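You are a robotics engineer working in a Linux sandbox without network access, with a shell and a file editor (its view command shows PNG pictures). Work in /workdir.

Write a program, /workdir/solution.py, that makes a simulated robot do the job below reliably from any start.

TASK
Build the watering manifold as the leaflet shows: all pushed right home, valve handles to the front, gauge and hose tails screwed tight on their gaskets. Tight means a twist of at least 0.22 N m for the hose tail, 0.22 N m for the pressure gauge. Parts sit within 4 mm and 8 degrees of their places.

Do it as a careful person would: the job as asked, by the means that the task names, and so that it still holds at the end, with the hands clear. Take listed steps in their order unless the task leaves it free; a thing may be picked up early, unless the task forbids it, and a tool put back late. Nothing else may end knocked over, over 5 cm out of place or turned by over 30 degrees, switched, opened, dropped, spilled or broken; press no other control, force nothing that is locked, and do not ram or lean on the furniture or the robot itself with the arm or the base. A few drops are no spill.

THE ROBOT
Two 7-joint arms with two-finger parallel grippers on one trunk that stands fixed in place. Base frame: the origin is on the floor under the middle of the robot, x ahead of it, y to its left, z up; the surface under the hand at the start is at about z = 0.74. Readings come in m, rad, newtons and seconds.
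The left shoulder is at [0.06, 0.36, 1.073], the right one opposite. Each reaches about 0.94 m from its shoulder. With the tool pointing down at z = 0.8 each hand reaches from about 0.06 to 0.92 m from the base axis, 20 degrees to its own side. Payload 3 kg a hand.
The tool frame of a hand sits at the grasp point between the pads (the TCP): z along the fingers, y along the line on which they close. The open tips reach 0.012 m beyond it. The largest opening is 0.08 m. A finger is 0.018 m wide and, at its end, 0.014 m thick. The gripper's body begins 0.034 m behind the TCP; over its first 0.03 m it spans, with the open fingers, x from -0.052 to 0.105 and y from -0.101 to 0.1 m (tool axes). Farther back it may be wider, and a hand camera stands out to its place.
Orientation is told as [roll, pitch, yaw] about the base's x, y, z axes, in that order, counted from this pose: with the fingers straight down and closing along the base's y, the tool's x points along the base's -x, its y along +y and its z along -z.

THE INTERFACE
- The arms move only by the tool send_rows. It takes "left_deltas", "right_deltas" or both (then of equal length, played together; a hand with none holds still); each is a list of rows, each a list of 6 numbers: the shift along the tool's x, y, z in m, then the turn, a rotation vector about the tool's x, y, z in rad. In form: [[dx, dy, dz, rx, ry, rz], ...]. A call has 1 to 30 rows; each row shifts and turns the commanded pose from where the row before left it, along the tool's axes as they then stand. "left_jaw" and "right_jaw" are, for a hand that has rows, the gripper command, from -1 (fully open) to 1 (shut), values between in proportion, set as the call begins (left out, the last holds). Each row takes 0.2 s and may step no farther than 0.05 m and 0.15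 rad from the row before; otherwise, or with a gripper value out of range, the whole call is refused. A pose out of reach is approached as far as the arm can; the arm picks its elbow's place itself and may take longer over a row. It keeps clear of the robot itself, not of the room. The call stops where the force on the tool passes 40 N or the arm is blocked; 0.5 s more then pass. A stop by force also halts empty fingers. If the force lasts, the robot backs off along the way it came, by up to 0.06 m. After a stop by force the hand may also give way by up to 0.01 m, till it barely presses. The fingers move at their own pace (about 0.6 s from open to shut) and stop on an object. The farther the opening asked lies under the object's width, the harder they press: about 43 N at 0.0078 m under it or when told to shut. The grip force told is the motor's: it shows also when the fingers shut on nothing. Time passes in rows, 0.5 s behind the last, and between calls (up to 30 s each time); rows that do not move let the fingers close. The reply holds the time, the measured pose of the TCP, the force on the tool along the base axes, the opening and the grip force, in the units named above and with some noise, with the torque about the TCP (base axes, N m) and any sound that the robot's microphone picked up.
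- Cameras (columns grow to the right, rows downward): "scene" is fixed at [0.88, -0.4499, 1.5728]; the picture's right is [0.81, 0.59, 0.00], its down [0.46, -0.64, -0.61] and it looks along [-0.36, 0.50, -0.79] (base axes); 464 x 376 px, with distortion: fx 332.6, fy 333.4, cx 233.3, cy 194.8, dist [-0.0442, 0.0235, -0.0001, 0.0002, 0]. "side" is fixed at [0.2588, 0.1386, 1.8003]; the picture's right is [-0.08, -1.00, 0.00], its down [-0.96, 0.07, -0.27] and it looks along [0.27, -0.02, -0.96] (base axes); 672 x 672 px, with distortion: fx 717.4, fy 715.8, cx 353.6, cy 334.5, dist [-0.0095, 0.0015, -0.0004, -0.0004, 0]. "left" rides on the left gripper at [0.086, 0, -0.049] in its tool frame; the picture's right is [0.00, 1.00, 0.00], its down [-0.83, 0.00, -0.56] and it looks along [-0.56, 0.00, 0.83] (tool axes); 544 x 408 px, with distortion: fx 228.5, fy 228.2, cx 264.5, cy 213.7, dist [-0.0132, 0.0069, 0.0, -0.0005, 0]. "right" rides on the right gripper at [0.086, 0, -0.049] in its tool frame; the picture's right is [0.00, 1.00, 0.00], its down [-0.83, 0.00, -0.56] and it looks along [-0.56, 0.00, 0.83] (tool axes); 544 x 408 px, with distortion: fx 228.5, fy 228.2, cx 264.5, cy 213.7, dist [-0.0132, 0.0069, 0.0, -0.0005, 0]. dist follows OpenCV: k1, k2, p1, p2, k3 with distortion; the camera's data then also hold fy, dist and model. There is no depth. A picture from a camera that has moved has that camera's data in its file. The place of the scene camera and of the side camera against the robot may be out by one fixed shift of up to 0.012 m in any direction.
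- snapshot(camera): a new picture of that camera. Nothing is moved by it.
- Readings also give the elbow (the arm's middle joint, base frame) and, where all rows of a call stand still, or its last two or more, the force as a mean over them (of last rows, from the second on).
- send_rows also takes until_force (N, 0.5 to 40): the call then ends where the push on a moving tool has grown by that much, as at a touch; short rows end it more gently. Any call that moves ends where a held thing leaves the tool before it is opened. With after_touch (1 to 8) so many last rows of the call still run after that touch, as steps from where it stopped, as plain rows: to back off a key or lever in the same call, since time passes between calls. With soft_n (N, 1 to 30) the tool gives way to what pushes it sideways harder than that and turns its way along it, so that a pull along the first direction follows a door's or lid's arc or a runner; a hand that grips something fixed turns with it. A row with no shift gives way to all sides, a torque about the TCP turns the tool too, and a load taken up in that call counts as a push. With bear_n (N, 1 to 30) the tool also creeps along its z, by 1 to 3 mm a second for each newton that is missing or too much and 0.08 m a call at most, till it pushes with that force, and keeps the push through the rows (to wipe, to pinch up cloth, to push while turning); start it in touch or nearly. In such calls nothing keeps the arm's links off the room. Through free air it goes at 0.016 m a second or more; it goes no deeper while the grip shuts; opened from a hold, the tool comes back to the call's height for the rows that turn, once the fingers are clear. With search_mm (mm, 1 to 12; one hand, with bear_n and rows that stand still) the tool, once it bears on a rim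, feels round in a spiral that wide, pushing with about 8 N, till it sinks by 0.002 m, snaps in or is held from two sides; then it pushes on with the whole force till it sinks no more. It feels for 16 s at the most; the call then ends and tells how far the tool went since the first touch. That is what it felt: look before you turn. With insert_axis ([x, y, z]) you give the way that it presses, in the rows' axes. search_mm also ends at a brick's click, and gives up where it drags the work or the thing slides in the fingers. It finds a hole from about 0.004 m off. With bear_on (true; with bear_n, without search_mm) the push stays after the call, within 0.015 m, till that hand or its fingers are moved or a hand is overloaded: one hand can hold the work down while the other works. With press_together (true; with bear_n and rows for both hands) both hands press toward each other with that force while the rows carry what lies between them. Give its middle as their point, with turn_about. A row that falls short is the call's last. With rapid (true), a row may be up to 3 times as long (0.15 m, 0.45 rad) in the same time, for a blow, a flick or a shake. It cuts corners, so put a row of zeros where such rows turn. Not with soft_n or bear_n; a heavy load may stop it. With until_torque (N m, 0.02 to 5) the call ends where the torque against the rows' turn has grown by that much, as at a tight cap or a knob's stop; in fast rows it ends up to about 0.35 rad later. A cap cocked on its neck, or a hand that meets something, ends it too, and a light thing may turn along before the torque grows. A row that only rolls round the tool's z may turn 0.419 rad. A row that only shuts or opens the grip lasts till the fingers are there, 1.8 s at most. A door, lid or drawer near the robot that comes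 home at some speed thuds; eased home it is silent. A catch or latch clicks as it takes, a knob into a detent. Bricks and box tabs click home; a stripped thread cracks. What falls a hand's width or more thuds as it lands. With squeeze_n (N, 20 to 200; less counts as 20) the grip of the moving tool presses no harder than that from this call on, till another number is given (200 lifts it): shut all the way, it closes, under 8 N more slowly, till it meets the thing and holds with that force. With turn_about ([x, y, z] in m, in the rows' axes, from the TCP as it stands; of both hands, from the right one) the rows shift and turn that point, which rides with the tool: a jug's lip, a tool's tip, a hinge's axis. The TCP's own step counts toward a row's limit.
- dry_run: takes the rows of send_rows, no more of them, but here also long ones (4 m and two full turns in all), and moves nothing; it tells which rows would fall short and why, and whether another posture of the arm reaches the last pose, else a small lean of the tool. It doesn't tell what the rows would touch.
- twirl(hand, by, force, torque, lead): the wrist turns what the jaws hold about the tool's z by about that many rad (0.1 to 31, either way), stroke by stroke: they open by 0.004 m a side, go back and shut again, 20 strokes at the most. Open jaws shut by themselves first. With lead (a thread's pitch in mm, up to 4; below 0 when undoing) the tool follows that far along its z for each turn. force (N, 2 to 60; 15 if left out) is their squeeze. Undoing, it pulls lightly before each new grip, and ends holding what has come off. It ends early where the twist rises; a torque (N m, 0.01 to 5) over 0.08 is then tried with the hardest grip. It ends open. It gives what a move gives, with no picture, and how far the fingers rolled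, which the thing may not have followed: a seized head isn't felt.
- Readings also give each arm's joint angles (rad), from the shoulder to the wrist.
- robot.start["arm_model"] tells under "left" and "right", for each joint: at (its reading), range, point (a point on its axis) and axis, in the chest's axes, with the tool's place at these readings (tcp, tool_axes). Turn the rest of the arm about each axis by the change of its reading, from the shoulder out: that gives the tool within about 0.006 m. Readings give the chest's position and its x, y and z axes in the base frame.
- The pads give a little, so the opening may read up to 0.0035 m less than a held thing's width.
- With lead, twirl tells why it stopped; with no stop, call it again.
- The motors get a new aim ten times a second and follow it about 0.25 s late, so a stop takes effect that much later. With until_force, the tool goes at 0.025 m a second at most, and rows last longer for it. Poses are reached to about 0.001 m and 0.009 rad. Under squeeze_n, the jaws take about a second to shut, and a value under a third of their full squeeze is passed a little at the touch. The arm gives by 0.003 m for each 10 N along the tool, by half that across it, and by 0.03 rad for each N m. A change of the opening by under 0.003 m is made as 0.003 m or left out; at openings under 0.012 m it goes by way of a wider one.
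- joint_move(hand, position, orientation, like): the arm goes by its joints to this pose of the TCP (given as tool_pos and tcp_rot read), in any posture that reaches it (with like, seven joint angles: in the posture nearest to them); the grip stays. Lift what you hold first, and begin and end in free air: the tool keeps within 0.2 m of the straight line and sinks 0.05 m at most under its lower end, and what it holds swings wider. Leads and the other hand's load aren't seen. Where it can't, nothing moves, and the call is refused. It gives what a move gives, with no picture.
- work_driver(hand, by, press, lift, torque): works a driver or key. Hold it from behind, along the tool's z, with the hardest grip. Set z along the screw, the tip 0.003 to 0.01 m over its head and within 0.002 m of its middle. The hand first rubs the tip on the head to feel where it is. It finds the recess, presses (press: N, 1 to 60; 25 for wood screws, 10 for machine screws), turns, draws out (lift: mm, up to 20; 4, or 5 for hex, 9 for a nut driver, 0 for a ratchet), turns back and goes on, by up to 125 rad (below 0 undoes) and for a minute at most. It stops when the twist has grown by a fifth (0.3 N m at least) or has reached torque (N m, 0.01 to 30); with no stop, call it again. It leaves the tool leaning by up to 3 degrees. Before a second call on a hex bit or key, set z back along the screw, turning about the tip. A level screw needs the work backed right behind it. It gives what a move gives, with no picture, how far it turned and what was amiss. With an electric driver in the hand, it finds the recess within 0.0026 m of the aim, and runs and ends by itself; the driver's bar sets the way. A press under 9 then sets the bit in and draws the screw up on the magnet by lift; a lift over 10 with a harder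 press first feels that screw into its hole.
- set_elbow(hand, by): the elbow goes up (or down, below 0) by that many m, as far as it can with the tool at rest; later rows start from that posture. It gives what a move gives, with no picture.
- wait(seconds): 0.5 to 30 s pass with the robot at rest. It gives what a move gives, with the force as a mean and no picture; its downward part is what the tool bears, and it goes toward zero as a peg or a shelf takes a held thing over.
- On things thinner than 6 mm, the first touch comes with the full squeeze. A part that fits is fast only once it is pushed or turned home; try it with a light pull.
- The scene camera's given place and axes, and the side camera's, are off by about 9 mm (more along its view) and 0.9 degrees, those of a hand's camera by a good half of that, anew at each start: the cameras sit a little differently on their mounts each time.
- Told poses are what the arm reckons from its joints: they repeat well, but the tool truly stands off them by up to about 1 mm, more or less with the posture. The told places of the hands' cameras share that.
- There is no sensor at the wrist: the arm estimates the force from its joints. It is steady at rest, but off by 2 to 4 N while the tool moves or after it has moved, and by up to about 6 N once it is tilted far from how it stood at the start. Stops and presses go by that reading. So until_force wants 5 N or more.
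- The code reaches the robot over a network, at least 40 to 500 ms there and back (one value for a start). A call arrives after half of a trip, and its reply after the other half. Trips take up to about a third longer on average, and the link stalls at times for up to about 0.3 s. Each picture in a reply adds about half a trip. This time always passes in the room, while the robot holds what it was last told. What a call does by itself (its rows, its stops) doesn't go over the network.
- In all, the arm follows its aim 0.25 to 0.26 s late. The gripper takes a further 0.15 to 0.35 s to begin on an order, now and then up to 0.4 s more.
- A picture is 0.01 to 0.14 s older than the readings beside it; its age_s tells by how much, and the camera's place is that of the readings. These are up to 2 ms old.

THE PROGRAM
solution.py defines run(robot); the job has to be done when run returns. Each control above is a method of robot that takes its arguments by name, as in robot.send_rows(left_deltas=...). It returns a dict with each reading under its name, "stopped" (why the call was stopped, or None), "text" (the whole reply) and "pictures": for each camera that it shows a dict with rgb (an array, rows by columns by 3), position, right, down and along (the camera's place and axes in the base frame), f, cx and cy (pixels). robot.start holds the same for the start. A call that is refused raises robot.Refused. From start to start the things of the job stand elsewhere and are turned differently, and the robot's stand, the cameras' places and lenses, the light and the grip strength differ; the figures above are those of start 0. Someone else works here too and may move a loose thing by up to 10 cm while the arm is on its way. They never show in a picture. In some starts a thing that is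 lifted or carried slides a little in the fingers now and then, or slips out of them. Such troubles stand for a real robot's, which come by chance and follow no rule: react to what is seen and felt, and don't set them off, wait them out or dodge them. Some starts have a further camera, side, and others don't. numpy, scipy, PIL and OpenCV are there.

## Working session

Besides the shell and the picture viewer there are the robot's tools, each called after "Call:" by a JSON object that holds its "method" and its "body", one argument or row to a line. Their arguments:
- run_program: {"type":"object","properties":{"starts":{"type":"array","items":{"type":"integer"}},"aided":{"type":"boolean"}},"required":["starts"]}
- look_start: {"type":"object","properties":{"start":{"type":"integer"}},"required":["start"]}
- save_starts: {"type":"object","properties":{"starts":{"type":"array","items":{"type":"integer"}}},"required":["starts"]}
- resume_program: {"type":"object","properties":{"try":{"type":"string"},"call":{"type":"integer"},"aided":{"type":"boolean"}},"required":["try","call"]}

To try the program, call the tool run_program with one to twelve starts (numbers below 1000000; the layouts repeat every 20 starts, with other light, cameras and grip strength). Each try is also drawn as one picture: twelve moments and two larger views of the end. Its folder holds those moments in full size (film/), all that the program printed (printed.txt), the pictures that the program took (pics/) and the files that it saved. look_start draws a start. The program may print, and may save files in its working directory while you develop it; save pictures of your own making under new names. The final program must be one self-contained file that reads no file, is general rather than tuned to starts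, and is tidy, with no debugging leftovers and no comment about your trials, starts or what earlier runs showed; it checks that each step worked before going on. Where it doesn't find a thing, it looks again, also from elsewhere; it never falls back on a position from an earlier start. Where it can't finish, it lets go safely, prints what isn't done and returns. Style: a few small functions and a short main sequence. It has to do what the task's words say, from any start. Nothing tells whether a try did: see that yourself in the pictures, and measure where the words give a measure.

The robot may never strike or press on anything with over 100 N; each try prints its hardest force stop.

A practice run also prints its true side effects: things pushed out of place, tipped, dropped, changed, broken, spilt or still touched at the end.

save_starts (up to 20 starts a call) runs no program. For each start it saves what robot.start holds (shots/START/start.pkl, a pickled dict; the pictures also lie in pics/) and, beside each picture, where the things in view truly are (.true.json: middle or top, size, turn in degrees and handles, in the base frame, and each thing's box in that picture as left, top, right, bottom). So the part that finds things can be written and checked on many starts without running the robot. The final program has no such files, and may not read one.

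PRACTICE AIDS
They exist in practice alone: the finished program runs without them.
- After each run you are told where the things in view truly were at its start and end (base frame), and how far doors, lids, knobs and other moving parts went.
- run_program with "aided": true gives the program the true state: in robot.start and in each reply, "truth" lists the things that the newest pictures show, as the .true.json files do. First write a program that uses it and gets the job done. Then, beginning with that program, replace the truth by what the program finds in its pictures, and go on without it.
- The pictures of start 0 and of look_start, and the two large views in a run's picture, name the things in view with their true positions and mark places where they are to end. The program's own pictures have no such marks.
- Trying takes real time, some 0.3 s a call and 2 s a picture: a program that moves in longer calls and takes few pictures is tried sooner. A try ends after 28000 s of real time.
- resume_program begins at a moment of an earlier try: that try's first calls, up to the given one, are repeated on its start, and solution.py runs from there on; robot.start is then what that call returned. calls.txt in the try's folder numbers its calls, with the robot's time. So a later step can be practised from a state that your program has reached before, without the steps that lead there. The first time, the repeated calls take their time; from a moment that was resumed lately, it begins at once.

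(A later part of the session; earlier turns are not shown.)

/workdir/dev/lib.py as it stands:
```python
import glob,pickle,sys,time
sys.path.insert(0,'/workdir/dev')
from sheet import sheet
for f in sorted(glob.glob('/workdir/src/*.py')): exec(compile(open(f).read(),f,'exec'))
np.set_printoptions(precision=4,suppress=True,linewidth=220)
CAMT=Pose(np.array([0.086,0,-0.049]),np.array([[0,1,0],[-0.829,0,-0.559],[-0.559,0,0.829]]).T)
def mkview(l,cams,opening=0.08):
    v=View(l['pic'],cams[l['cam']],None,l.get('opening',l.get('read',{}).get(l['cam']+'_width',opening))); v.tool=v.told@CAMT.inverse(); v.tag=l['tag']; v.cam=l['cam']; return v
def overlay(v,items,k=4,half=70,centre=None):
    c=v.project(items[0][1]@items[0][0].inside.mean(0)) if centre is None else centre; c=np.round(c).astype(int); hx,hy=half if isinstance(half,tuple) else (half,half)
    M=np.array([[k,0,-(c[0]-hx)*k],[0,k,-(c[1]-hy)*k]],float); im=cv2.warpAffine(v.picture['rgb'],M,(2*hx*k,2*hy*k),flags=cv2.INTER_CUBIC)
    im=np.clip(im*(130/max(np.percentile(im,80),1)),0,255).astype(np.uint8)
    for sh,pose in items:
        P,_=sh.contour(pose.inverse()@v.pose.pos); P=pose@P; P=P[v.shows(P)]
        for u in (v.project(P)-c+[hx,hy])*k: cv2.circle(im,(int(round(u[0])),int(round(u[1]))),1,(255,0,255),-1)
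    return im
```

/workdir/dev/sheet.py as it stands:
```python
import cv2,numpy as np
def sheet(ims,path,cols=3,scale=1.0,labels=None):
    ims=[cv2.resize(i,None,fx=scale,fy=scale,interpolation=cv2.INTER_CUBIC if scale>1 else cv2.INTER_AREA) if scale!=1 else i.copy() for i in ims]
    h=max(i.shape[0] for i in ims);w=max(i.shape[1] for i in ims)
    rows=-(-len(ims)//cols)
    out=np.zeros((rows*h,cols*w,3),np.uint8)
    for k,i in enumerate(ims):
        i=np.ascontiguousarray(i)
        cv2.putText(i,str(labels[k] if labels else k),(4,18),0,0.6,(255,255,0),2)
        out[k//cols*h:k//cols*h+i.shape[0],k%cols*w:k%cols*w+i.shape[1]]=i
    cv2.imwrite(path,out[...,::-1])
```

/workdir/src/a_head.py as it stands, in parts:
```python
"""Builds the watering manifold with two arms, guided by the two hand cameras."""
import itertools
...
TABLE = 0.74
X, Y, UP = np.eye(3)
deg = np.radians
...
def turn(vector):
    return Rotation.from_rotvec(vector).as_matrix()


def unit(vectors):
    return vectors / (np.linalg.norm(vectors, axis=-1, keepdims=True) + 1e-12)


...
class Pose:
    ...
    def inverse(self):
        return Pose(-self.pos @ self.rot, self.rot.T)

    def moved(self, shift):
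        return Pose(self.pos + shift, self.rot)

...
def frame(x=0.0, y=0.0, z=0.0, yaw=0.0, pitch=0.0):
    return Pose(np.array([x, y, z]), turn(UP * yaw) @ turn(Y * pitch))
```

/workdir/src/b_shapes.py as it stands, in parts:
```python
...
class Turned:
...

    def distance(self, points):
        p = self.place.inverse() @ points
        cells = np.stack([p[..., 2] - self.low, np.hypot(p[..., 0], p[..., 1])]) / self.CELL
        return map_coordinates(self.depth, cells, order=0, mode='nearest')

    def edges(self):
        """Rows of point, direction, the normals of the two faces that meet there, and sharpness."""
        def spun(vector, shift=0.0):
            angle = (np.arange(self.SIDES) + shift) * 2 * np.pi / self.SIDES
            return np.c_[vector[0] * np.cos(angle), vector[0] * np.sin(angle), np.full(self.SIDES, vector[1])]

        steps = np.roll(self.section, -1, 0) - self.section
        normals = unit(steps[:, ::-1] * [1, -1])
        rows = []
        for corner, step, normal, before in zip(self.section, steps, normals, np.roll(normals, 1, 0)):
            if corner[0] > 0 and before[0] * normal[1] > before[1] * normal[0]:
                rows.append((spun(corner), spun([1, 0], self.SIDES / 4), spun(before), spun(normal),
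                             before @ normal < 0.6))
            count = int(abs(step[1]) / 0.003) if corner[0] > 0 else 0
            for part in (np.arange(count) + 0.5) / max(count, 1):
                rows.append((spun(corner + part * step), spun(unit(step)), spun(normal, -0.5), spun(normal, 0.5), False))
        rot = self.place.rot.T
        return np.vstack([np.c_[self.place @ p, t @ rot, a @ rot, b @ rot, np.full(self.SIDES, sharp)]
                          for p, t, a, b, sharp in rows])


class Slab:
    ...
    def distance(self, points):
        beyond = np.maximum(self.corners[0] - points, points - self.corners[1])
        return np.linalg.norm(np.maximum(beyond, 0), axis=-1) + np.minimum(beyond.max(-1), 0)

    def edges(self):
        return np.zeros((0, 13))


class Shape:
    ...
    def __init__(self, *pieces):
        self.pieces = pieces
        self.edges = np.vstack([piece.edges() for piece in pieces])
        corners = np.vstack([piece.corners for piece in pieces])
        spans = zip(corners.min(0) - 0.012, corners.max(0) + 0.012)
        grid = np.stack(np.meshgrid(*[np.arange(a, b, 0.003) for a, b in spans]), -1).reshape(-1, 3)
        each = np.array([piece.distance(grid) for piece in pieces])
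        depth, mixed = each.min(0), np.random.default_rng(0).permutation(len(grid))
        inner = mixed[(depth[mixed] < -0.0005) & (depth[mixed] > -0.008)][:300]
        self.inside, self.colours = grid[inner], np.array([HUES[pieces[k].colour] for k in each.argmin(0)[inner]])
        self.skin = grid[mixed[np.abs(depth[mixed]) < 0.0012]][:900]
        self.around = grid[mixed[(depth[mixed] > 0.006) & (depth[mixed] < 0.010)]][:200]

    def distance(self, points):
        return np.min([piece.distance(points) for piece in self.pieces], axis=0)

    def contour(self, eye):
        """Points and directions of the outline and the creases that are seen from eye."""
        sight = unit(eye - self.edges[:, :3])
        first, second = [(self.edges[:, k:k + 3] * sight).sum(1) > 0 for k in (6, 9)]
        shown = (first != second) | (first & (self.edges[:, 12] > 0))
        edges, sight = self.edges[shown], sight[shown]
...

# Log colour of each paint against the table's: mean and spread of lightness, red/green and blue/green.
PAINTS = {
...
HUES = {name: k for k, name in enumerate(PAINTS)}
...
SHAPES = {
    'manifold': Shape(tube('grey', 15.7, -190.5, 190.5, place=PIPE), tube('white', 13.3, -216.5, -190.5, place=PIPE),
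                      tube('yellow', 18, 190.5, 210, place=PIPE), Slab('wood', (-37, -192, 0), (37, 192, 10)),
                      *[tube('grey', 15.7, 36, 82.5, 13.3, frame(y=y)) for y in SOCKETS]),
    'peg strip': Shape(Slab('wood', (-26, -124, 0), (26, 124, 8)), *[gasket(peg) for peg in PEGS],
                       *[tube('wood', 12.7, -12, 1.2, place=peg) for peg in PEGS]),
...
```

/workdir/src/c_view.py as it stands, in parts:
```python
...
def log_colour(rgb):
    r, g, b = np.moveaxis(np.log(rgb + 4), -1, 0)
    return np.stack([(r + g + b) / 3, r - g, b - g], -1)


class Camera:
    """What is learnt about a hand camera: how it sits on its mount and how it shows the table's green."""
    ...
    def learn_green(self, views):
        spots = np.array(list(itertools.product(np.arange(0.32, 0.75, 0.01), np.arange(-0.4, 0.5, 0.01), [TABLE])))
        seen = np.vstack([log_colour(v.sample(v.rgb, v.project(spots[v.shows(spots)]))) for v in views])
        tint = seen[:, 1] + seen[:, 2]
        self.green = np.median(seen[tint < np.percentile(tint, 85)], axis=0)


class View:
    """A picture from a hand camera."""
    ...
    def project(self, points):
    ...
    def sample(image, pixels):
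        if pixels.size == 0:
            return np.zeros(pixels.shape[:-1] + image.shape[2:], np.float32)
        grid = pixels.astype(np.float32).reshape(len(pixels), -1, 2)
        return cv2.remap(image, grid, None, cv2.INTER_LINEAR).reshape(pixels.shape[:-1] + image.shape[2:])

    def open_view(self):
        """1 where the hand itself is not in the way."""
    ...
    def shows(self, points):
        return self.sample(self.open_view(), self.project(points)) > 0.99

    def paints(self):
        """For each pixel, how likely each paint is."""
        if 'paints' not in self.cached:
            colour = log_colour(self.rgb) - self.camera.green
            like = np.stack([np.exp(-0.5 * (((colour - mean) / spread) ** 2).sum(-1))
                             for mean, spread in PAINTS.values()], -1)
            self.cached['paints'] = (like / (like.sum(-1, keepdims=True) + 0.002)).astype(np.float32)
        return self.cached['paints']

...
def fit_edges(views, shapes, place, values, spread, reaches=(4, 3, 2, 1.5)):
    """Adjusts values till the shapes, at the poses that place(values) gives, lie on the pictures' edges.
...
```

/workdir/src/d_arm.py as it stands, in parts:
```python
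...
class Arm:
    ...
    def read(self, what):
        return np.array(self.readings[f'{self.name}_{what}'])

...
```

```bash
cd /workdir; cat >> dev/lib.py <<'E'
NAMES={'white riser':'riser','red outlet valve':'red valve','blue outlet valve':'blue valve','yellow outlet valve':'yellow valve','threaded adaptor':'adaptor','grey stop end':'stop end','hose tail':'hose tail','black gasket':'gasket','pressure gauge':'gauge'}
def load(k):
    d=pickle.load(open(glob.glob(f'/workdir/runs/02[34]_start{k}/log.pkl')[0],'rb')); cams={'left':Camera(),'right':Camera()}; V=[]
    for l in d['log']:
        v=View(l['pic'],cams[l['cam']],Pose(*l['pose']),l['opening']); v.tag=l['tag']; v.cam=l['cam']; V.append(v)
    return V,cams,d['truth']
E
python - <<'E'
exec(open('/workdir/dev/lib.py').read())
V,c,T=load(12)
sheet([v.picture['rgb'] for v in V if v.tag=='survey']+[[v for v in V if v.tag=='cal'][0].picture['rgb']],'v/a.png',3,0.9)
for k in range(20):
    V,c,T=load(k)
    print(k,[(t['name'][:8],t['centre'],t['yaw']) for t in T if t['name'] not in NAMES or 'gauge' in t['name']])
E
```

```text
0 []
1 []
2 []
3 []
4 []
5 []
6 []
7 []
8 []
9 []
10 []
11 []
12 []
13 []
14 []
15 []
16 []
17 []
18 []
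19 []
```

View /workdir/v/a.png

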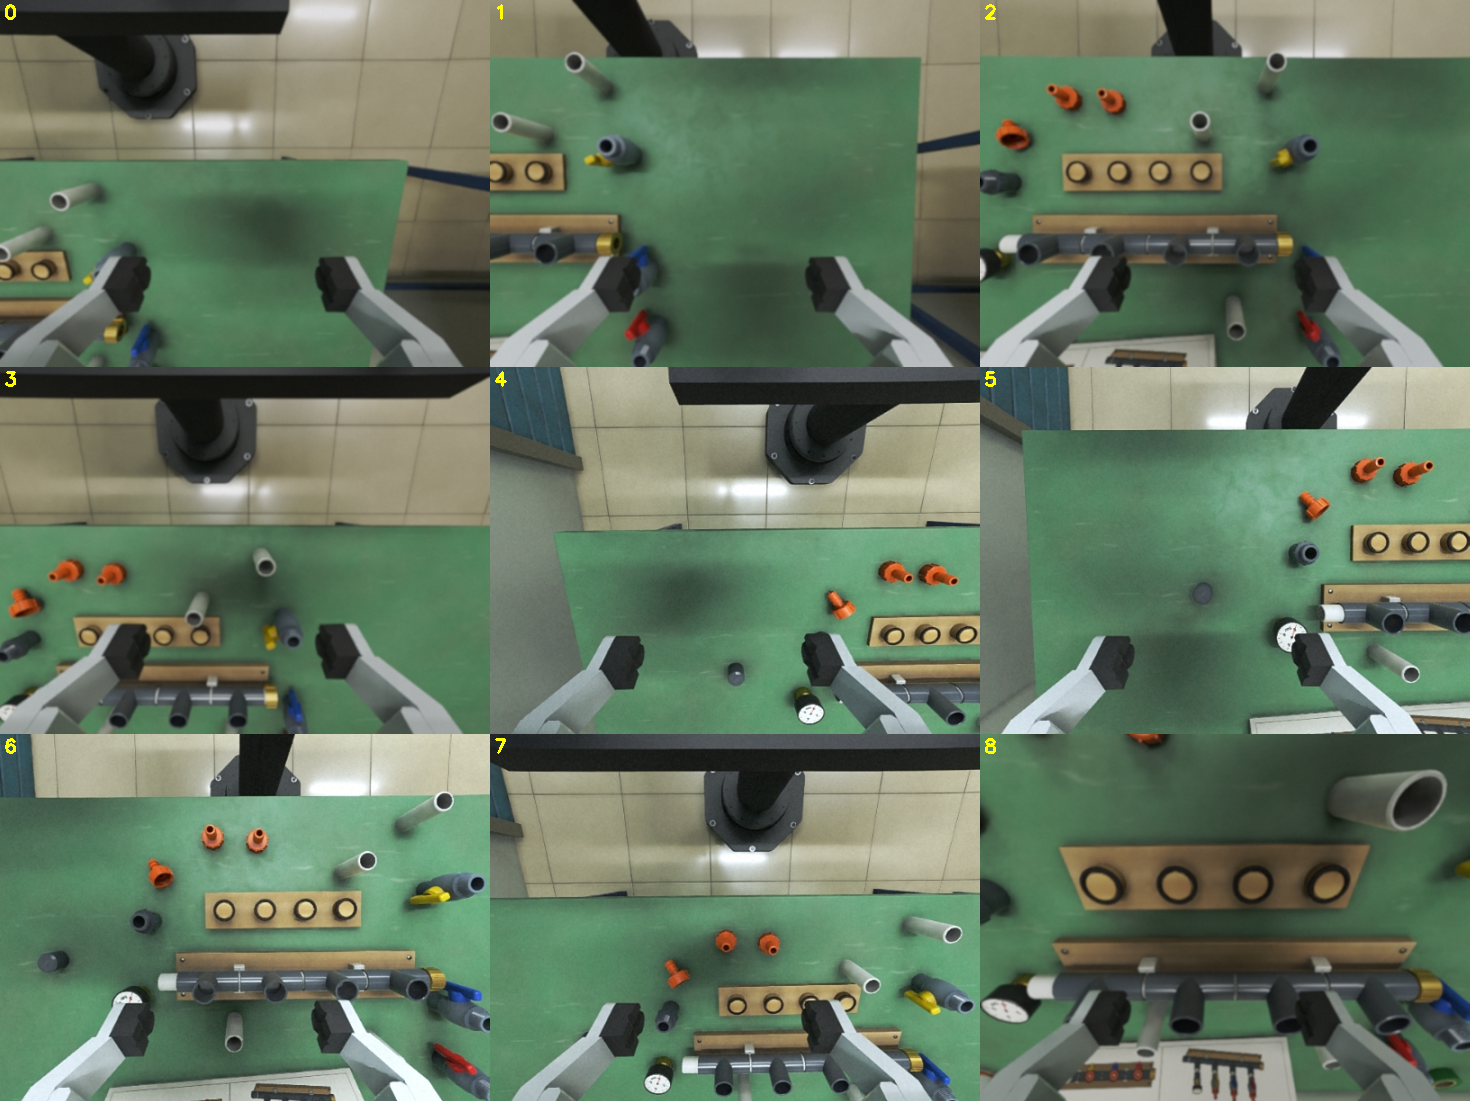

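```bash
cd /workdir; cat > src/e_find.py <<'E'
# ---------------------------------------------------------------- finding things

@dataclass(eq=False)
class Thing:
    name: str
    pose: Pose
    fitted: bool = False

    @property
    def shape(self):
        return SHAPES[self.name]

    @property
    def middle(self):
        return self.pose @ self.shape.inside.mean(0)


class Evidence:
    """For each small cell of the space over the table: how much of each paint the views see in it."""
    CELL, LOW, COUNT, RIM = 0.004, np.array([0.16, -0.6, TABLE + 0.002]), (200, 330, 21), 70

    def __init__(self, views):
        self.ground = self.LOW + np.moveaxis(np.indices((*self.COUNT[:2], 1)), 0, -1)[:, :, 0] * self.CELL
        layers = []
        for level in range(self.COUNT[2]):
            points, seen, count = self.ground + UP * level * self.CELL, 0, 0.3
            for view in views:
                pixels = view.project(points)
                shown = view.sample(view.open_view(), pixels)[..., None]
                seen, count = seen + shown * view.sample(view.paints(), pixels), count + shown
            layers.append(np.moveaxis(seen / count, -1, 0))
        self.paint = np.pad(np.stack(layers, 1), [(0, 0), (0, 0), (self.RIM,) * 2, (self.RIM,) * 2])

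    def mean(self, points, colours):
        """The mean of those paints at those points, for each shift of the points over the table."""
        cells = np.round((points - UP * self.LOW[2]) / self.CELL).astype(int) + [self.RIM, self.RIM, 0]
        kept = (points[:, 2] > TABLE) & (cells[:, 2] < self.COUNT[2])
        return sum(self.paint[colour, z, x:x + self.COUNT[0], y:y + self.COUNT[1]]
                   for (x, y, z), colour in zip(cells[kept], colours[kept])) / kept.sum()

    def scores(self, shape, pose):
        inside, around = pose @ shape.inside, pose @ shape.around
        nearest = np.linalg.norm(around[:, None] - inside, axis=-1).argmin(1)
        return (self.mean(inside, shape.colours) - self.mean(around, shape.colours[nearest])
                - 0.5 * self.mean(inside[:100], np.full(100, HUES['table'])))

    def find(self, name, poses, count, others):
        """The best places for count such things that are clear of the others, each with its score."""
        scores, found = np.array([self.scores(SHAPES[name], pose) for pose in poses]), []
        best, choice = scores.max(0), scores.argmax(0)
        for _ in range(400):
            cell = np.unravel_index(best.argmax(), best.shape)
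            if len(found) == count or best[cell] < 0.1:
                break
            thing = Thing(name, poses[choice[cell]].moved(self.ground[cell] * [1, 1, 0]))
            if not any(overlap(thing, other) for other in others + [t for t, _ in found]):
                found.append((thing, best[cell]))
            best[np.linalg.norm(self.ground - self.ground[cell], axis=-1) < 0.009] = 0
        return found


def overlap(thing, other):
    return np.mean(other.shape.distance(other.pose.inverse() @ thing.pose @ thing.shape.inside) < 0.001) > 0.08


def resting(shape, yaw, tilt):
    """The pose in which a shape with that tilt rests on the table, its middle over the origin."""
    pose = frame(yaw=yaw, pitch=tilt)
    middle, lowest = pose @ shape.inside.mean(0), (pose @ shape.edges[:, :3])[:, 2].min()
    return pose.moved([-middle[0], -middle[1], TABLE - (lowest if tilt else 0)])


def nudged(pose, values):
    """The pose after a shift and a turn about its own origin, in base axes."""
    return Pose(pose.pos + values[:3], turn(values[3:]) @ pose.rot)


def calibrate(arm, views, things):
    """Finds how the arm's camera sits on its mount, and with it the true places of things that stand on the table."""
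    def place(values):
        arm.camera.mount = values[:6]
        return [nudged(thing.pose, np.r_[x, y, 0, 0, 0, yaw]) for thing, (x, y, yaw) in zip(things, values[6:].reshape(-1, 3))]

    spread = np.r_[[0.01] * 3, [0.006] * 3, [0.008, 0.008, 0.04] * len(things)]
    values, met = fit_edges(views, [thing.shape for thing in things], place, np.r_[arm.camera.mount, 0 * spread[6:]],
                            spread, (14, 11, 8, 6, 4, 3, 2, 1.5, 1.5))
    for thing, pose in zip(things, place(values)):
        thing.pose = pose
    return met
E
cat > dev/t_cal.py <<'E'
exec(open('/workdir/dev/lib.py').read())
from types import SimpleNamespace as NS
out={}
for k in map(int,sys.argv[1:]):
    V,cams,T=load(k); t0=time.time()
    for c in cams: cams[c].learn_green([v for v in V if v.cam==c and v.tag=='survey'])
    E=Evidence([v for v in V if v.tag=='survey']); t1=time.time()
    (M,sm),=E.find('manifold',[frame(z=TABLE,yaw=deg(a)) for a in range(-20,21,2)],1,[])
    (S,ss),=E.find('peg strip',[frame(z=TABLE,yaw=deg(a)) for a in range(-90,90,4)],1,[M]); t2=time.time()
    G=np.mean([t['centre'] for t in T if 'gasket' in t['name']],0)
    print(k,'coarse',M.pose.pos,'%.2f %.2f'%(sm,ss),(S.pose.pos-G)[:2]*1000,'%.1f %.1f'%(t1-t0,t2-t1))
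    for c in cams:
        t0=time.time(); met=calibrate(NS(camera=cams[c]),[v for v in V if v.cam==c and v.tag=='cal'],[M,S])
        print('   ',c,'met %.2f'%met,cams[c].mount*1000,M.pose.pos[:2],'%.2f'%np.degrees(np.arctan2(M.pose.rot[1,0],M.pose.rot[0,0])),(S.pose.pos-G)[:2]*1000,'%.1f'%(time.time()-t0))
    pickle.dump(dict(mount={c:cams[c].mount for c in cams},green={c:cams[c].green for c in cams},M=(M.pose.pos,M.pose.rot),S=(S.pose.pos,S.pose.rot)),open(f'/workdir/dev/cal/{k}.pkl','wb'))
E
mkdir -p dev/cal; python dev/t_cal.py 0 1 2 12
```

```text
0 coarse [0.616 0.096 0.74 ] 0.16 0.21 [ -5.25 -27.5 ] 1.3 0.6
    left met 0.45 [-1.0361  1.4269 -0.4241 -0.0537  3.4445  4.4404] [0.6183 0.0997] 0.20 [ -8.4346 -31.2416] 1.8
    right met 0.43 [  3.8363   4.9548   4.1677   4.7168  -2.7596 -11.8692] [0.6181 0.1005] -0.08 [-13.8983 -31.9289] 1.9
1 coarse [0.668 0.148 0.74 ] 0.17 0.26 [  1.75 -22.5 ] 1.1 0.7
    left met 0.49 [ 1.6031 -0.832  -6.9133  5.2808 -1.071  -1.9072] [0.6679 0.1505] 0.04 [  2.0214 -28.3404] 2.0
    right met 0.46 [-0.6966 -9.6385 16.3038 -1.6169 -4.3346  5.2251] [0.6692 0.1489] -0.77 [  1.487  -29.4455] 1.7
2 coarse [ 0.568 -0.044  0.74 ] 0.14 0.27 [ -8.75 -19.75] 1.1 0.7
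    left met 0.47 [ 5.8569 -6.7045 -5.2447  0.4482  4.8964  1.4214] [ 0.5682 -0.0494] 0.17 [-14.3854 -25.9594] 1.9
    right met 0.47 [ 5.6518 -0.213   7.572  -4.5587 -1.6835  0.0723] [ 0.5686 -0.0509] -0.21 [-15.4238 -25.9337] 1.9
12 coarse [0.668 0.    0.74 ] 0.13 0.24 [ -5.75 -27.5 ] 1.1 0.7
    left met 0.41 [-0.5383  0.2424 -1.7651  2.7849  2.4454  1.181 ] [0.6685 0.0005] 0.10 [ -9.7135 -27.6785] 1.9
    right met 0.48 [-3.0018  9.1966 10.3561  2.2275 -4.0974 -3.0902] [ 0.6684 -0.0009] -0.07 [-13.4439 -27.743 ] 2.0
```

```bash
cd /workdir; cat >> dev/lib.py <<'E'
def loadcal(k):
    V,cams,T=load(k); c=pickle.load(open(f'/workdir/dev/cal/{k}.pkl','rb'))
    for n in cams: cams[n].mount=c['mount'][n]; cams[n].green=c['green'][n]
    return V,cams,T,Thing('manifold',Pose(*c['M'])),Thing('peg strip',Pose(*c['S']))
E
python - <<'E'
exec(open('/workdir/dev/lib.py').read())
V,cams,T,M,S=loadcal(0)
print([t for t in T if 'gasket' in t['name']])
C=[v for v in V if v.tag=='cal' and v.cam=='right']
sheet([overlay(v,[(M.shape,M.pose),(S.shape,S.pose)],k=2,half=(272,204),centre=np.array([272,204])) for v in C[:4]],'v/a.png',2,0.8)
E
```

```text
[{'name': 'black gasket', 'centre': [0.516, 0.181, 0.761], 'size': [0.034, 0.034, 0.004], 'yaw': -94.0, 'tilt': 0, 'foot_top_z': [0.759, 0.762]}, {'name': 'black gasket', 'centre': [0.512, 0.116, 0.761], 'size': [0.034, 0.034, 0.004], 'yaw': -94.0, 'tilt': 0, 'foot_top_z': [0.759, 0.762]}, {'name': 'black gasket', 'centre': [0.507, 0.051, 0.761], 'size': [0.034, 0.034, 0.004], 'yaw': -94.0, 'tilt': 0, 'foot_top_z': [0.759, 0.762]}, {'name': 'black gasket', 'centre': [0.502, -0.014, 0.761], 'size': [0.034, 0.034, 0.004], 'yaw': -94.0, 'tilt': 0, 'foot_top_z': [0.759, 0.762]}]
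```

View /workdir/v/a.png

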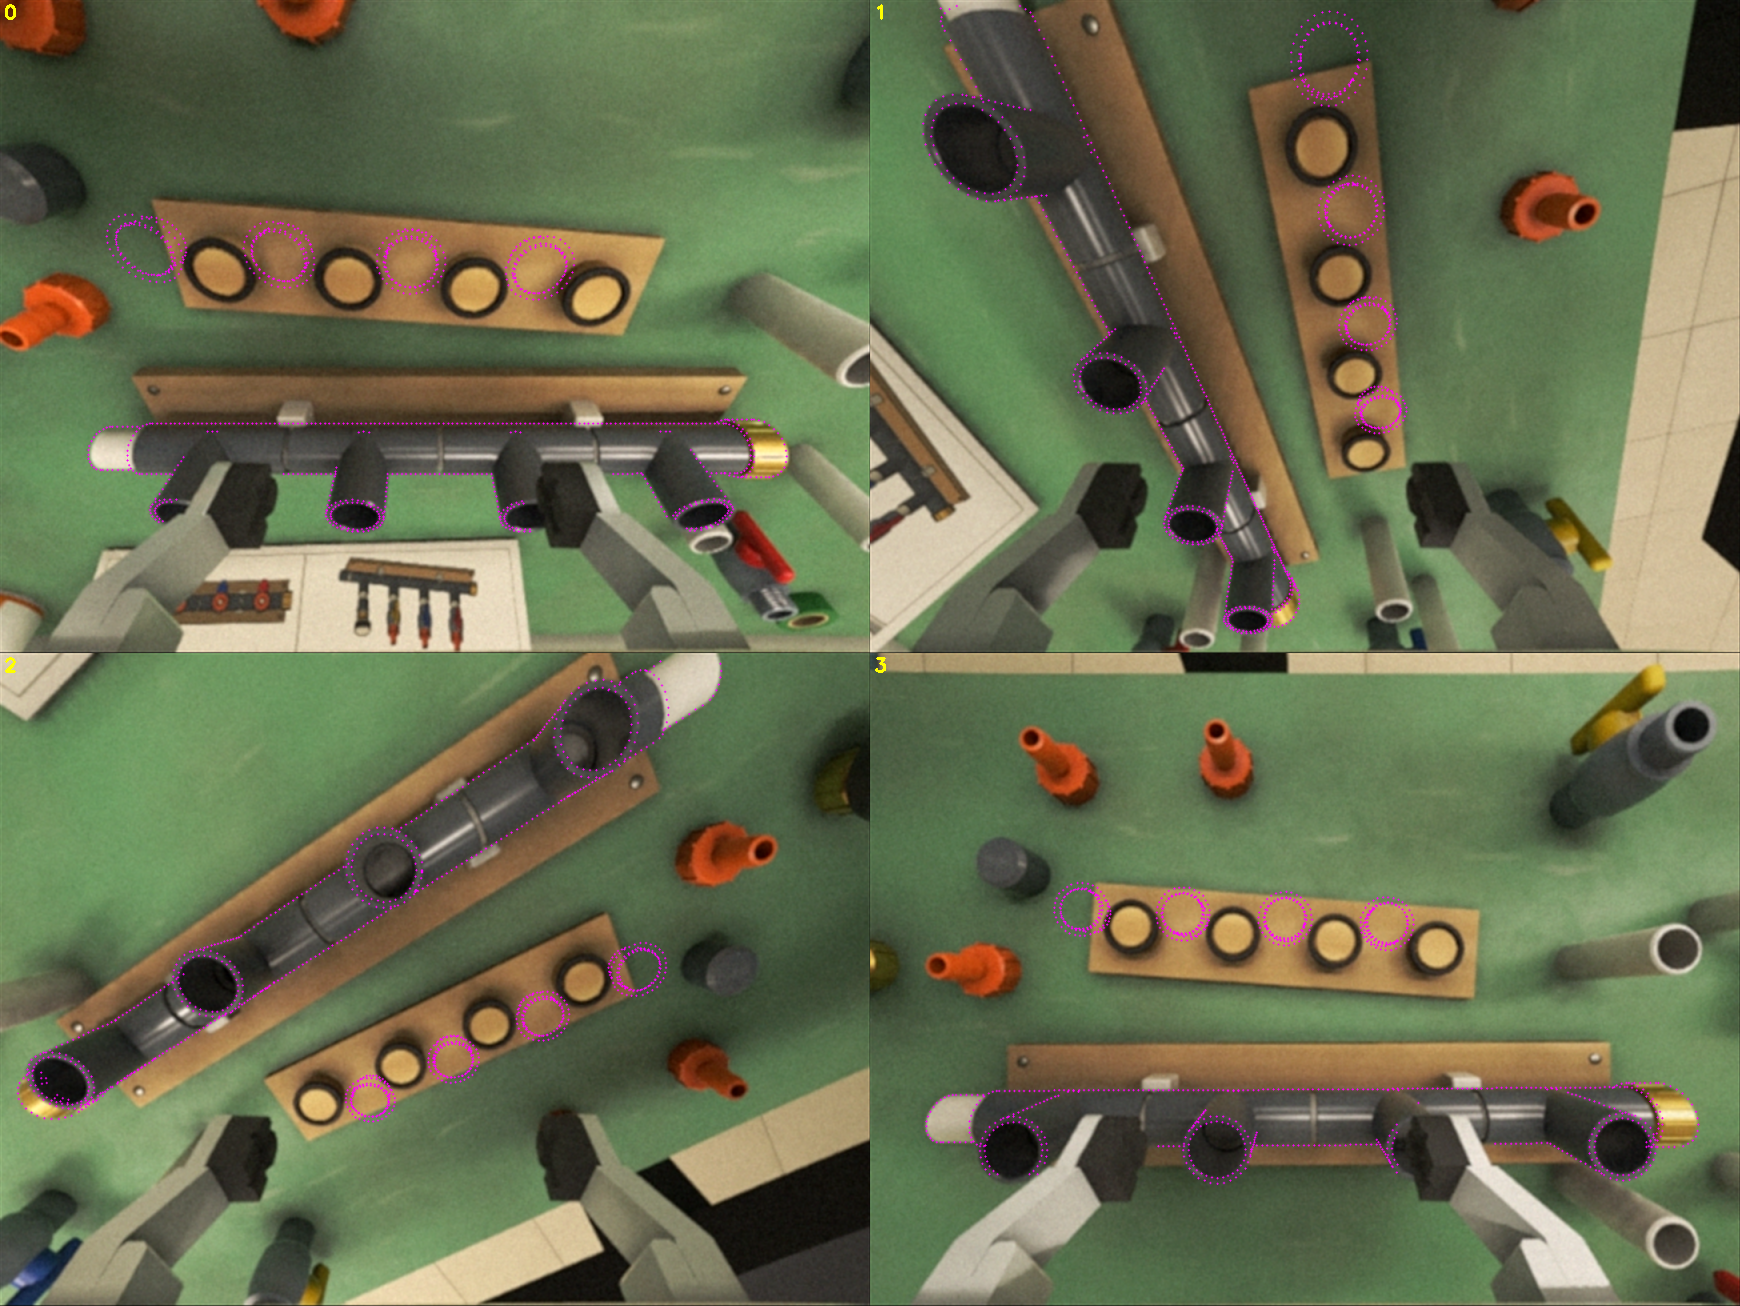

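```bash
cd /workdir; python - <<'E'
s=open('src/b_shapes.py').read()
s=s.replace('''    def edges(self):
        return np.zeros((0, 13))
''','''    def edges(self):
        rows, middle, half = [], self.corners.mean(0), np.ptp(self.corners, axis=0) / 2
        for along, first, second in ((X, Y, UP), (X, -Y, UP), (Y, X, UP), (Y, -X, UP)):
            for step in np.arange(0.003 - half @ along, half @ along, 0.005):
                rows.append(np.r_[middle + half * (first + second) + step * along, along, first, second, 1])
        return np.array(rows)
''')
open('src/b_shapes.py','w').write(s)
E
cat > dev/t_cal.py <<'E'
exec(open('/workdir/dev/lib.py').read())
from types import SimpleNamespace as NS
for k in map(int,sys.argv[1:]):
    V,cams,T=load(k); t0=time.time()
    for c in cams: cams[c].learn_green([v for v in V if v.cam==c and v.tag=='survey'])
    E=Evidence([v for v in V if v.tag=='survey']); t1=time.time()
    (M,sm),=E.find('manifold',[frame(z=TABLE,yaw=deg(a)) for a in range(-20,21,2)],1,[])
    g=np.array(sorted([t['centre'] for t in T if 'gasket' in t['name']],key=lambda c:c[1])); G=g.mean(0); d=g[-1]-g[0]
    S=Thing('peg strip',frame(G[0],G[1],TABLE,np.arctan2(-d[0],d[1])))
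    s='%2d %.2f'%(k,sm)
    for c in cams:
        t0=time.time(); met=calibrate(NS(camera=cams[c]),[v for v in V if v.cam==c and v.tag=='cal'],[M,S])
        s+=' | met %.2f %s %s %.2f %s'%(met,(cams[c].mount*1000).round(0),(M.pose.pos[:2]*1000).round(1),np.degrees(np.arctan2(M.pose.rot[1,0],M.pose.rot[0,0])),((S.pose.pos-G)[:2]*1000).round(1))
    print(s)
    pickle.dump(dict(mount={c:cams[c].mount for c in cams},green={c:cams[c].green for c in cams},M=(M.pose.pos,M.pose.rot),S=(S.pose.pos,S.pose.rot)),open(f'/workdir/dev/cal/{k}.pkl','wb'))
E
export OMP_NUM_THREADS=1 OPENBLAS_NUM_THREADS=1; (python dev/t_cal.py 0 1 2 3 4 5 6 7 8 9 > /tmp/a.txt &  python dev/t_cal.py 10 11 12 13 14 15 16 17 18 19 > /tmp/b.txt; wait); cat /tmp/a.txt /tmp/b.txt
```

```text
 0 0.16 | met 0.55 [-1.  0.  6.  0.  3.  4.] [618.3  99.2] -0.17 [-0.3 -0.4] | met 0.56 [  4.   6.   2.   5.  -3. -12.] [618.1 100.7] 0.07 [-0.3  0.4]
 1 0.17 | met 0.57 [-0. -1. -7.  5. -1. -2.] [667.9 150.5] 0.06 [-0.5  1.1] | met 0.55 [-1. -8. 12. -2. -4.  5.] [669.2 149.3] -0.50 [1.1 1.1]
 2 0.14 | met 0.55 [ 6. -7. -5.  0.  5.  1.] [568.1 -49.4] 0.15 [-0.3  1. ] | met 0.55 [ 4. -0.  6. -5. -2.  0.] [568.7 -50.8] -0.12 [ 0.1 -0.3]
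 3 0.14 | met 0.55 [-9.  1.  2.  5. -3. -4.] [667.9  49.4] -0.15 [-0.9  0.1] | met 0.53 [10.  6. -2.  1. -1. -5.] [666.9  49.2] 0.19 [-1.6 -0.6]
 4 0.14 | met 0.55 [-7. -9.  4.  4.  3.  8.] [617.8  99.9] -0.12 [-0.4  0.9] | met 0.55 [-0.  2. -9. -2. -1. -0.] [619.5 100. ] 0.11 [0.8 0.2]
 5 0.13 | met 0.60 [-0. -8.  1.  5. -2. -9.] [518.2   0.7] -0.08 [-0.  1.] | met 0.58 [-4.  1.  5.  4.  0. -6.] [518.5  -0.4] -0.31 [0.6 0.3]
 6 0.12 | met 0.56 [-11.  -9.  -2.   0.  -2.  -1.] [619.2  -0.5] -0.15 [0.7 0. ] | met 0.54 [-2.  2.  7. -5.  7. -8.] [618.2   0. ] -0.22 [-0.2  1. ]
 7 0.14 | met 0.32 [-5. 16. -7. -2.  3.  2.] [565.2 -37.2] 0.36 [-0.8 -0.4] | met 0.36 [-1.  2.  9. -0. -0.  4.] [568.4 -28.5] -0.54 [-0.2  1.5]
10 0.13 | met 0.38 [-3. -4. -1. -1.  1.  6.] [567.7 -74.1] 0.11 [-0.3  0.2] | met 0.34 [-31.  14.  -1.   4. -10.   6.] [566.  -77.2] 0.16 [ 0.5 -1.1]
11 0.17 | met 0.54 [ 3. -2.  5. -3. -0.  1.] [618.1 100.3] -0.34 [-0.5  0.9] | met 0.56 [-3. -7.  7. -0.  0. -7.] [618.9  98.2] -0.24 [ 0.2 -1.5]
12 0.13 | met 0.54 [-1. -0.  1.  3.  3.  1.] [668.5   0.2] -0.06 [0.1 0.4] | met 0.58 [-3.  9.  9.  2. -4. -3.] [668.3  -0.8] -0.02 [-0.3 -0.7]
13 0.15 | met 0.56 [-1. -2.  3.  5. -7. -1.] [568.1  50.1] -0.16 [-0.3  0.6] | met 0.55 [-3.  1.  7.  4. -5. -6.] [568.   49.5] -0.07 [ 0.1 -0.4]
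14 0.16 | met 0.55 [-1.  1. -1.  2. -3.  9.] [567.8   0.4] 0.32 [-0.4  0.3] | met 0.53 [-2.  4.  6.  3. -2.  1.] [568.5   0.9] -0.02 [0.5 1.6]
15 0.13 | met 0.54 [-3. -1.  3.  2.  2.  3.] [518.5  50.1] -0.02 [0.  0.4] | met 0.53 [ 0. -5. -2. -5. -0. -2.] [518.3  49.3] 0.17 [-0.3 -1.1]
16 0.14 | met 0.56 [-10.  -5.   8.   2.  -3.   5.] [618.3 150.2] -0.08 [-0.2  0.5] | met 0.55 [ 7.  7.  0. -2. -0.  1.] [619.7 149.1] -0.27 [ 1.1 -0.6]
17 0.15 | met 0.56 [ 0.  2.  1.  3. -1. -3.] [568.1  49.7] 0.04 [-0.9 -0.4] | met 0.55 [11.  1. -5. -3.  1.  6.] [568.6  50.6] 0.14 [-0.4  0.3]
18 0.13 | met 0.55 [ 3. -4.  9.  1.  1. -9.] [568.5   0.5] 0.07 [-0.   0.4] | met 0.54 [ -6.   1.   0.   2.  -0. -12.] [566.8   0.9] 0.19 [-1.4  0.4]
19 0.13 | met 0.57 [ -4.  -7.   6.   1.  -4. -13.] [517.6 148.4] -0.17 [-0.8 -1.2] | met 0.55 [-7.  4.  8.  0. -2. -1.] [518.6 150.6] 0.15 [-0.2  0.5]Traceback (most recent call last):
  File "/workdir/dev/t_cal.py", line 7, in <module>
    (M,sm),=E.find('manifold',[frame(z=TABLE,yaw=deg(a)) for a in range(-20,21,2)],1,[])
    ^^^^^^^
ValueError: not enough values to unpack (expected 1, got 0)
```

```bash
cd /workdir; cat >> dev/lib.py <<'E'
def truth_things(T):
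    out=[]
    for t in T:
        if t['name'] not in NAMES or 'gasket' in t['name'] or t['tilt']>20: continue
        n=NAMES[t['name']]; c=t['centre']; p=frame(c[0],c[1],TABLE,deg(t['yaw']-90))
        if 'valve' in n: p=p.moved(-0.0105*p.rot[:,0])
        out.append(Thing(n,p))
    return out
def first_hit(shape,eye,pts):
    d=unit(pts-eye); r=np.linalg.norm(pts-eye,axis=1); s=np.arange(-0.07,0.002,0.001)
    P=pts[:,None]+d[:,None]*s[:,None]; D=np.array([p.distance(P) for p in shape.pieces]); hit=(D.min(0)<=0).argmax(1)
    return D[:,np.arange(len(pts)),hit].argmin(0)
E
cat > dev/t_paint.py <<'E'
exec(open('/workdir/dev/lib.py').read())
from collections import defaultdict
D=defaultdict(list)
for k in range(20):
    if k in(7,8,9,10): continue
    V,cams,T,M,S=loadcal(k); th=truth_things(T)+[M,S]
    for v in V:
        if v.tag=='cal': continue
        lc=(log_colour(v.rgb)-v.camera.green).astype(np.float32)
        for t in th:
            P=t.shape.inside[t.shape.distance(t.shape.inside)<-0.0012]; P=P[v.shows(t.pose@P)]
            if len(P)<10: continue
            pc=first_hit(t.shape,t.pose.inverse()@v.pose.pos,P); c=v.sample(lc,v.project(t.pose@P))
            for j in set(pc): D[t.name,t.shape.pieces[j].colour].append(np.c_[c[pc==j],np.full((pc==j).sum(),k*2+(v.cam=='left'))])
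        P=np.random.default_rng(0).uniform([0.4,-0.45,TABLE],[0.78,0.55,TABLE],(500,3)); P=P[v.shows(P)]
        c=v.sample(lc,v.project(P)); D['table','table'].append(np.c_[c,np.full(len(c),k*2+(v.cam=='left'))])
D={k:np.vstack(a) for k,a in D.items()}; pickle.dump(D,open('/workdir/dev/paint.pkl','wb'))
for k,a in sorted(D.items(),key=lambda x:x[0][::-1]):
    q=np.percentile(a[:,:3],[16,50,84],axis=0); per=np.array([np.median(a[a[:,3]==j,:3],0) for j in set(a[:,3])])
    print('%-26s'%str(k),len(a),q[1].round(2),(q[1]-q[0]).round(2),(q[2]-q[1]).round(2),'between cams',per.std(0).round(2))
im=np.zeros((900,900,3),np.uint8); cols={'table':(0,160,0),'white':(255,255,255),'grey':(120,120,160),'black':(255,0,255),'wood':(180,120,60),'orange':(255,120,0),'red':(255,0,0),'yellow':(255,255,0),'blue':(0,90,255)}
rng=np.random.default_rng(0)
for (n,c),a in D.items():
    for p in a[rng.permutation(len(a))[:2500]]:
        u,w=int(300+p[1]*250),int(400-p[2]*250)
        if 0<=u<900 and 0<=w<900: im[w,u]=cols[c]
cv2.imwrite('/workdir/v/a.png',im[...,::-1])
E
python dev/t_paint.py
```

```text
('peg strip', 'black')     6452 [-0.8   0.46 -0.05] [0.33 0.05 0.08] [0.37 0.04 0.1 ] between cams [0.1  0.02 0.03]
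('blue valve', 'blue')     5616 [-0.64 -0.23  0.86] [0.28 0.12 0.13] [0.36 0.14 0.08] between cams [0.2  0.18 0.51]
('adaptor', 'grey')        34902 [-0.69  0.19  0.28] [0.31 0.1  0.08] [0.34 0.05 0.05] between cams [0.1  0.03 0.03]
('blue valve', 'grey')     25534 [-0.41  0.16  0.3 ] [0.32 0.07 0.08] [0.33 0.05 0.05] between cams [0.21 0.04 0.06]
('manifold', 'grey')       28474 [-0.47  0.24  0.27] [0.34 0.04 0.07] [0.31 0.04 0.05] between cams [0.06 0.01 0.02]
('red valve', 'grey')      26067 [-0.38  0.18  0.29] [0.33 0.06 0.07] [0.27 0.07 0.04] between cams [0.17 0.04 0.05]
('stop end', 'grey')       42088 [-0.42  0.21  0.27] [0.44 0.12 0.09] [0.28 0.04 0.04] between cams [0.13 0.04 0.03]
('yellow valve', 'grey')   28721 [-0.41  0.18  0.28] [0.33 0.07 0.1 ] [0.32 0.05 0.06] between cams [0.16 0.04 0.05]
('hose tail', 'orange')    89858 [-0.52  1.09 -0.59] [0.41 0.11 0.27] [0.36 0.09 0.3 ] between cams [0.08 0.03 0.09]
('red valve', 'red')       8396 [-0.76  1.52  0.07] [0.28 0.29 0.08] [0.34 0.15 0.1 ] between cams [0.25 0.4  0.07]
('table', 'table')         73728 [-0.07  0.02  0.  ] [0.34 0.07 0.05] [0.18 0.28 0.17] between cams [0.03 0.03 0.01]
('manifold', 'white')      317 [0.66 0.28 0.25] [0.2  0.02 0.05] [0.14 0.02 0.03] between cams [0.08 0.02 0.03]
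('riser', 'white')         152209 [0.01 0.24 0.15] [0.41 0.05 0.04] [0.36 0.04 0.06] between cams [0.13 0.02 0.02]
('manifold', 'wood')       10854 [-0.03  0.47 -0.04] [0.58 0.05 0.05] [0.2  0.04 0.06] between cams [0.07 0.02 0.01]
('peg strip', 'wood')      40979 [ 0.11  0.49 -0.1 ] [0.48 0.04 0.08] [0.19 0.04 0.05] between cams [0.05 0.02 0.01]
('manifold', 'yellow')     1383 [-0.12  0.47 -0.44] [0.31 0.08 0.1 ] [0.36 0.06 0.12] between cams [0.11 0.03 0.04]
('yellow valve', 'yellow') 5821 [-0.5   0.45 -1.44] [0.31 0.06 0.5 ] [0.4  0.04 0.5 ] between cams [0.19 0.03 0.15]
```

View /workdir/v/a.png

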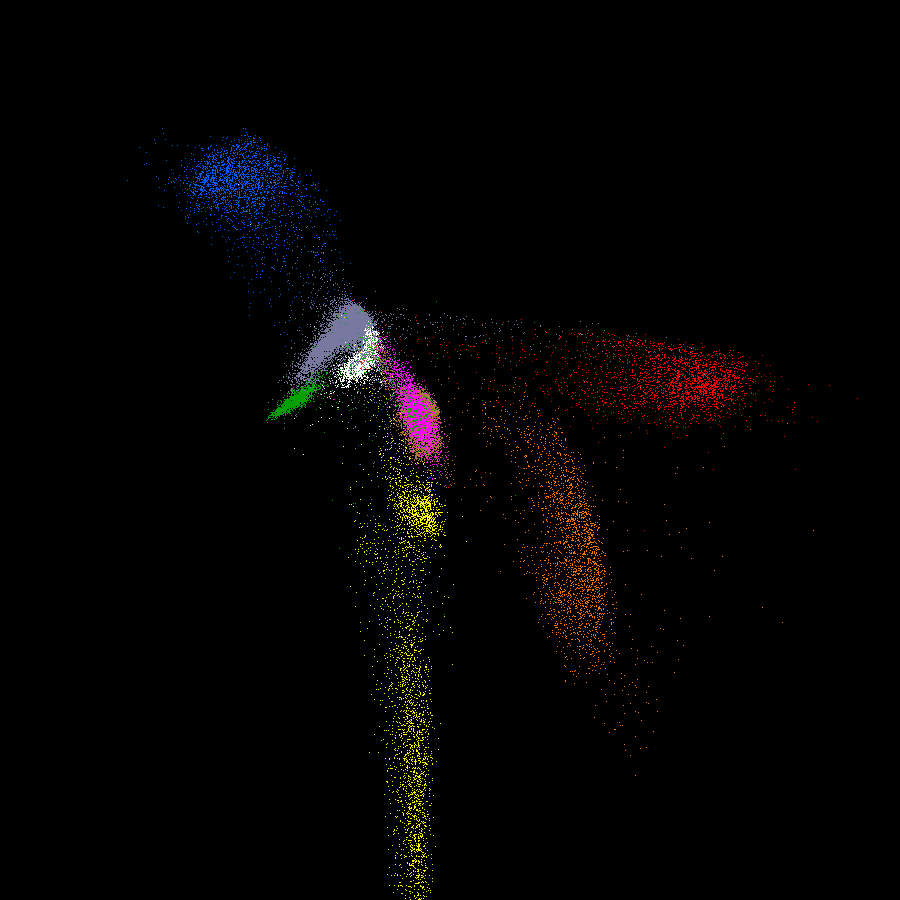

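```bash
cd /workdir; python - <<'E'
s=open('src/b_shapes.py').read()
a=s.index('# Log colour of each'); b=s.index('HUES =')
s=s[:a]+'''# Log colour of each paint against the table's: the two ends of its run of (red/green, blue/green),
# the spread beside that run, and the range of its lightness.
PAINTS = {
    'table': ((-0.12, -0.09), (0.07, 0.045), 0.035, (-1.5, 0.8)),
    'white': ((0.19, 0.1), (0.29, 0.24), 0.035, (-0.7, 1.5)),
    'grey': ((0.08, 0.17), (0.24, 0.33), 0.04, (-1.1, 0.3)),
    'black': ((0.15, 0.15), (0.4, 0.05), 0.12, (-3.0, -1.4)),
    'wood': ((0.44, 0.0), (0.52, -0.19), 0.045, (-0.8, 0.8)),
    'orange': ((0.95, -0.2), (1.2, -1.0), 0.11, (-1.4, 0.6)),
    'red': ((1.1, 0.12), (1.8, 0.05), 0.11, (-1.4, 0.6)),
    'yellow': ((0.46, -0.38), (0.45, -2.4), 0.08, (-1.4, 0.6)),
    'blue': ((-0.05, 0.6), (-0.33, 0.95), 0.11, (-1.4, 0.6)),
}
'''+s[b:]
a=s.index('        spans = zip('); b=s.index('    def distance(self, points):\n        return np.min([')
s=s[:a]+'''        spans = zip(corners.min(0) - 0.012, corners.max(0) + 0.012)
        grid = np.stack(np.meshgrid(*[np.arange(a, b, 0.003) for a, b in spans]), -1)
        depth = self.distance(grid)
        beside = np.flip(np.minimum.accumulate(depth, 2), 2)[..., ::-1] > 0.005

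        def some(chosen, count):
            return np.random.default_rng(0).permutation(grid[chosen])[:count]

        self.inside, self.skin = some((depth < -0.0005) & (depth > -0.008), 300), some(np.abs(depth) < 0.0012, 900)
        self.around = some(beside & (depth < 0.01), 150)

    def colours(self, points):
        """The paint of the piece that is nearest to each point."""
        nearest = np.argmin([piece.distance(points) for piece in self.pieces], axis=0)
        return np.array([HUES[piece.colour] for piece in self.pieces])[nearest]

'''+s[b:]
s=s.replace("beside = np.flip(np.minimum.accumulate(depth, 2), 2)[..., ::-1] > 0.005","beside = np.minimum.accumulate(depth, axis=2) > 0.005")
open('src/b_shapes.py','w').write(s)
s=open('src/c_view.py').read()
a=s.index("            colour = log_colour(self.rgb) - self.camera.green\n"); b=s.index("        return self.cached['paints']")
s=s[:a]+'''            colour, like = log_colour(self.rgb) - self.camera.green, []
            for first, last, spread, lightness in PAINTS.values():
                run, tint = np.subtract(last, first), colour[..., 1:] - first
                beside = tint - np.clip(tint @ run / (run @ run), 0, 1)[..., None] * run
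                beyond = colour[..., 0] - np.clip(colour[..., 0], *lightness)
                like.append((1 + (beside ** 2).sum(-1) / spread ** 2 / 6 + (beyond / 0.35) ** 2) ** -4)
            self.cached['paints'] = np.moveaxis(like / (sum(like) + 0.01), 0, -1).astype(np.float32, order='C')
'''+s[b:]
open('src/c_view.py','w').write(s)
s=open('src/e_find.py').read()
a=s.index("        inside, around = pose @ shape.inside"); b=s.index("    def find(")
s=s[:a]+'''        own, beside = [self.mean(pose @ points, shape.colours(points)) for points in (shape.inside, shape.around)]
        return own - 0.7 * beside - 0.5 * self.mean(pose @ shape.inside[:100], np.full(100, HUES['table']))

'''+s[b:]
open('src/e_find.py','w').write(s)
E
python - <<'E'
exec(open('/workdir/dev/lib.py').read())
cols=np.array([(0,130,0),(255,255,255),(120,120,170),(255,0,255),(180,120,60),(255,140,0),(255,0,0),(255,255,0),(0,90,255)])
ims=[]
for k,i in((12,6),(10,6),(7,2)):
    V,cams,T=load(k)
    for c in cams: cams[c].learn_green([v for v in V if v.cam==c and v.tag=='survey'])
    v=V[i]; t=time.time(); p=v.paints(); print(time.time()-t)
    ims+=[v.picture['rgb'],(p@cols*v.open_view()[...,None]).astype(np.uint8)]
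sheet(ims,'v/a.png',2,1.0)
E
```

```text
0.10485124588012695
0.0760042667388916
0.0899512767791748
```

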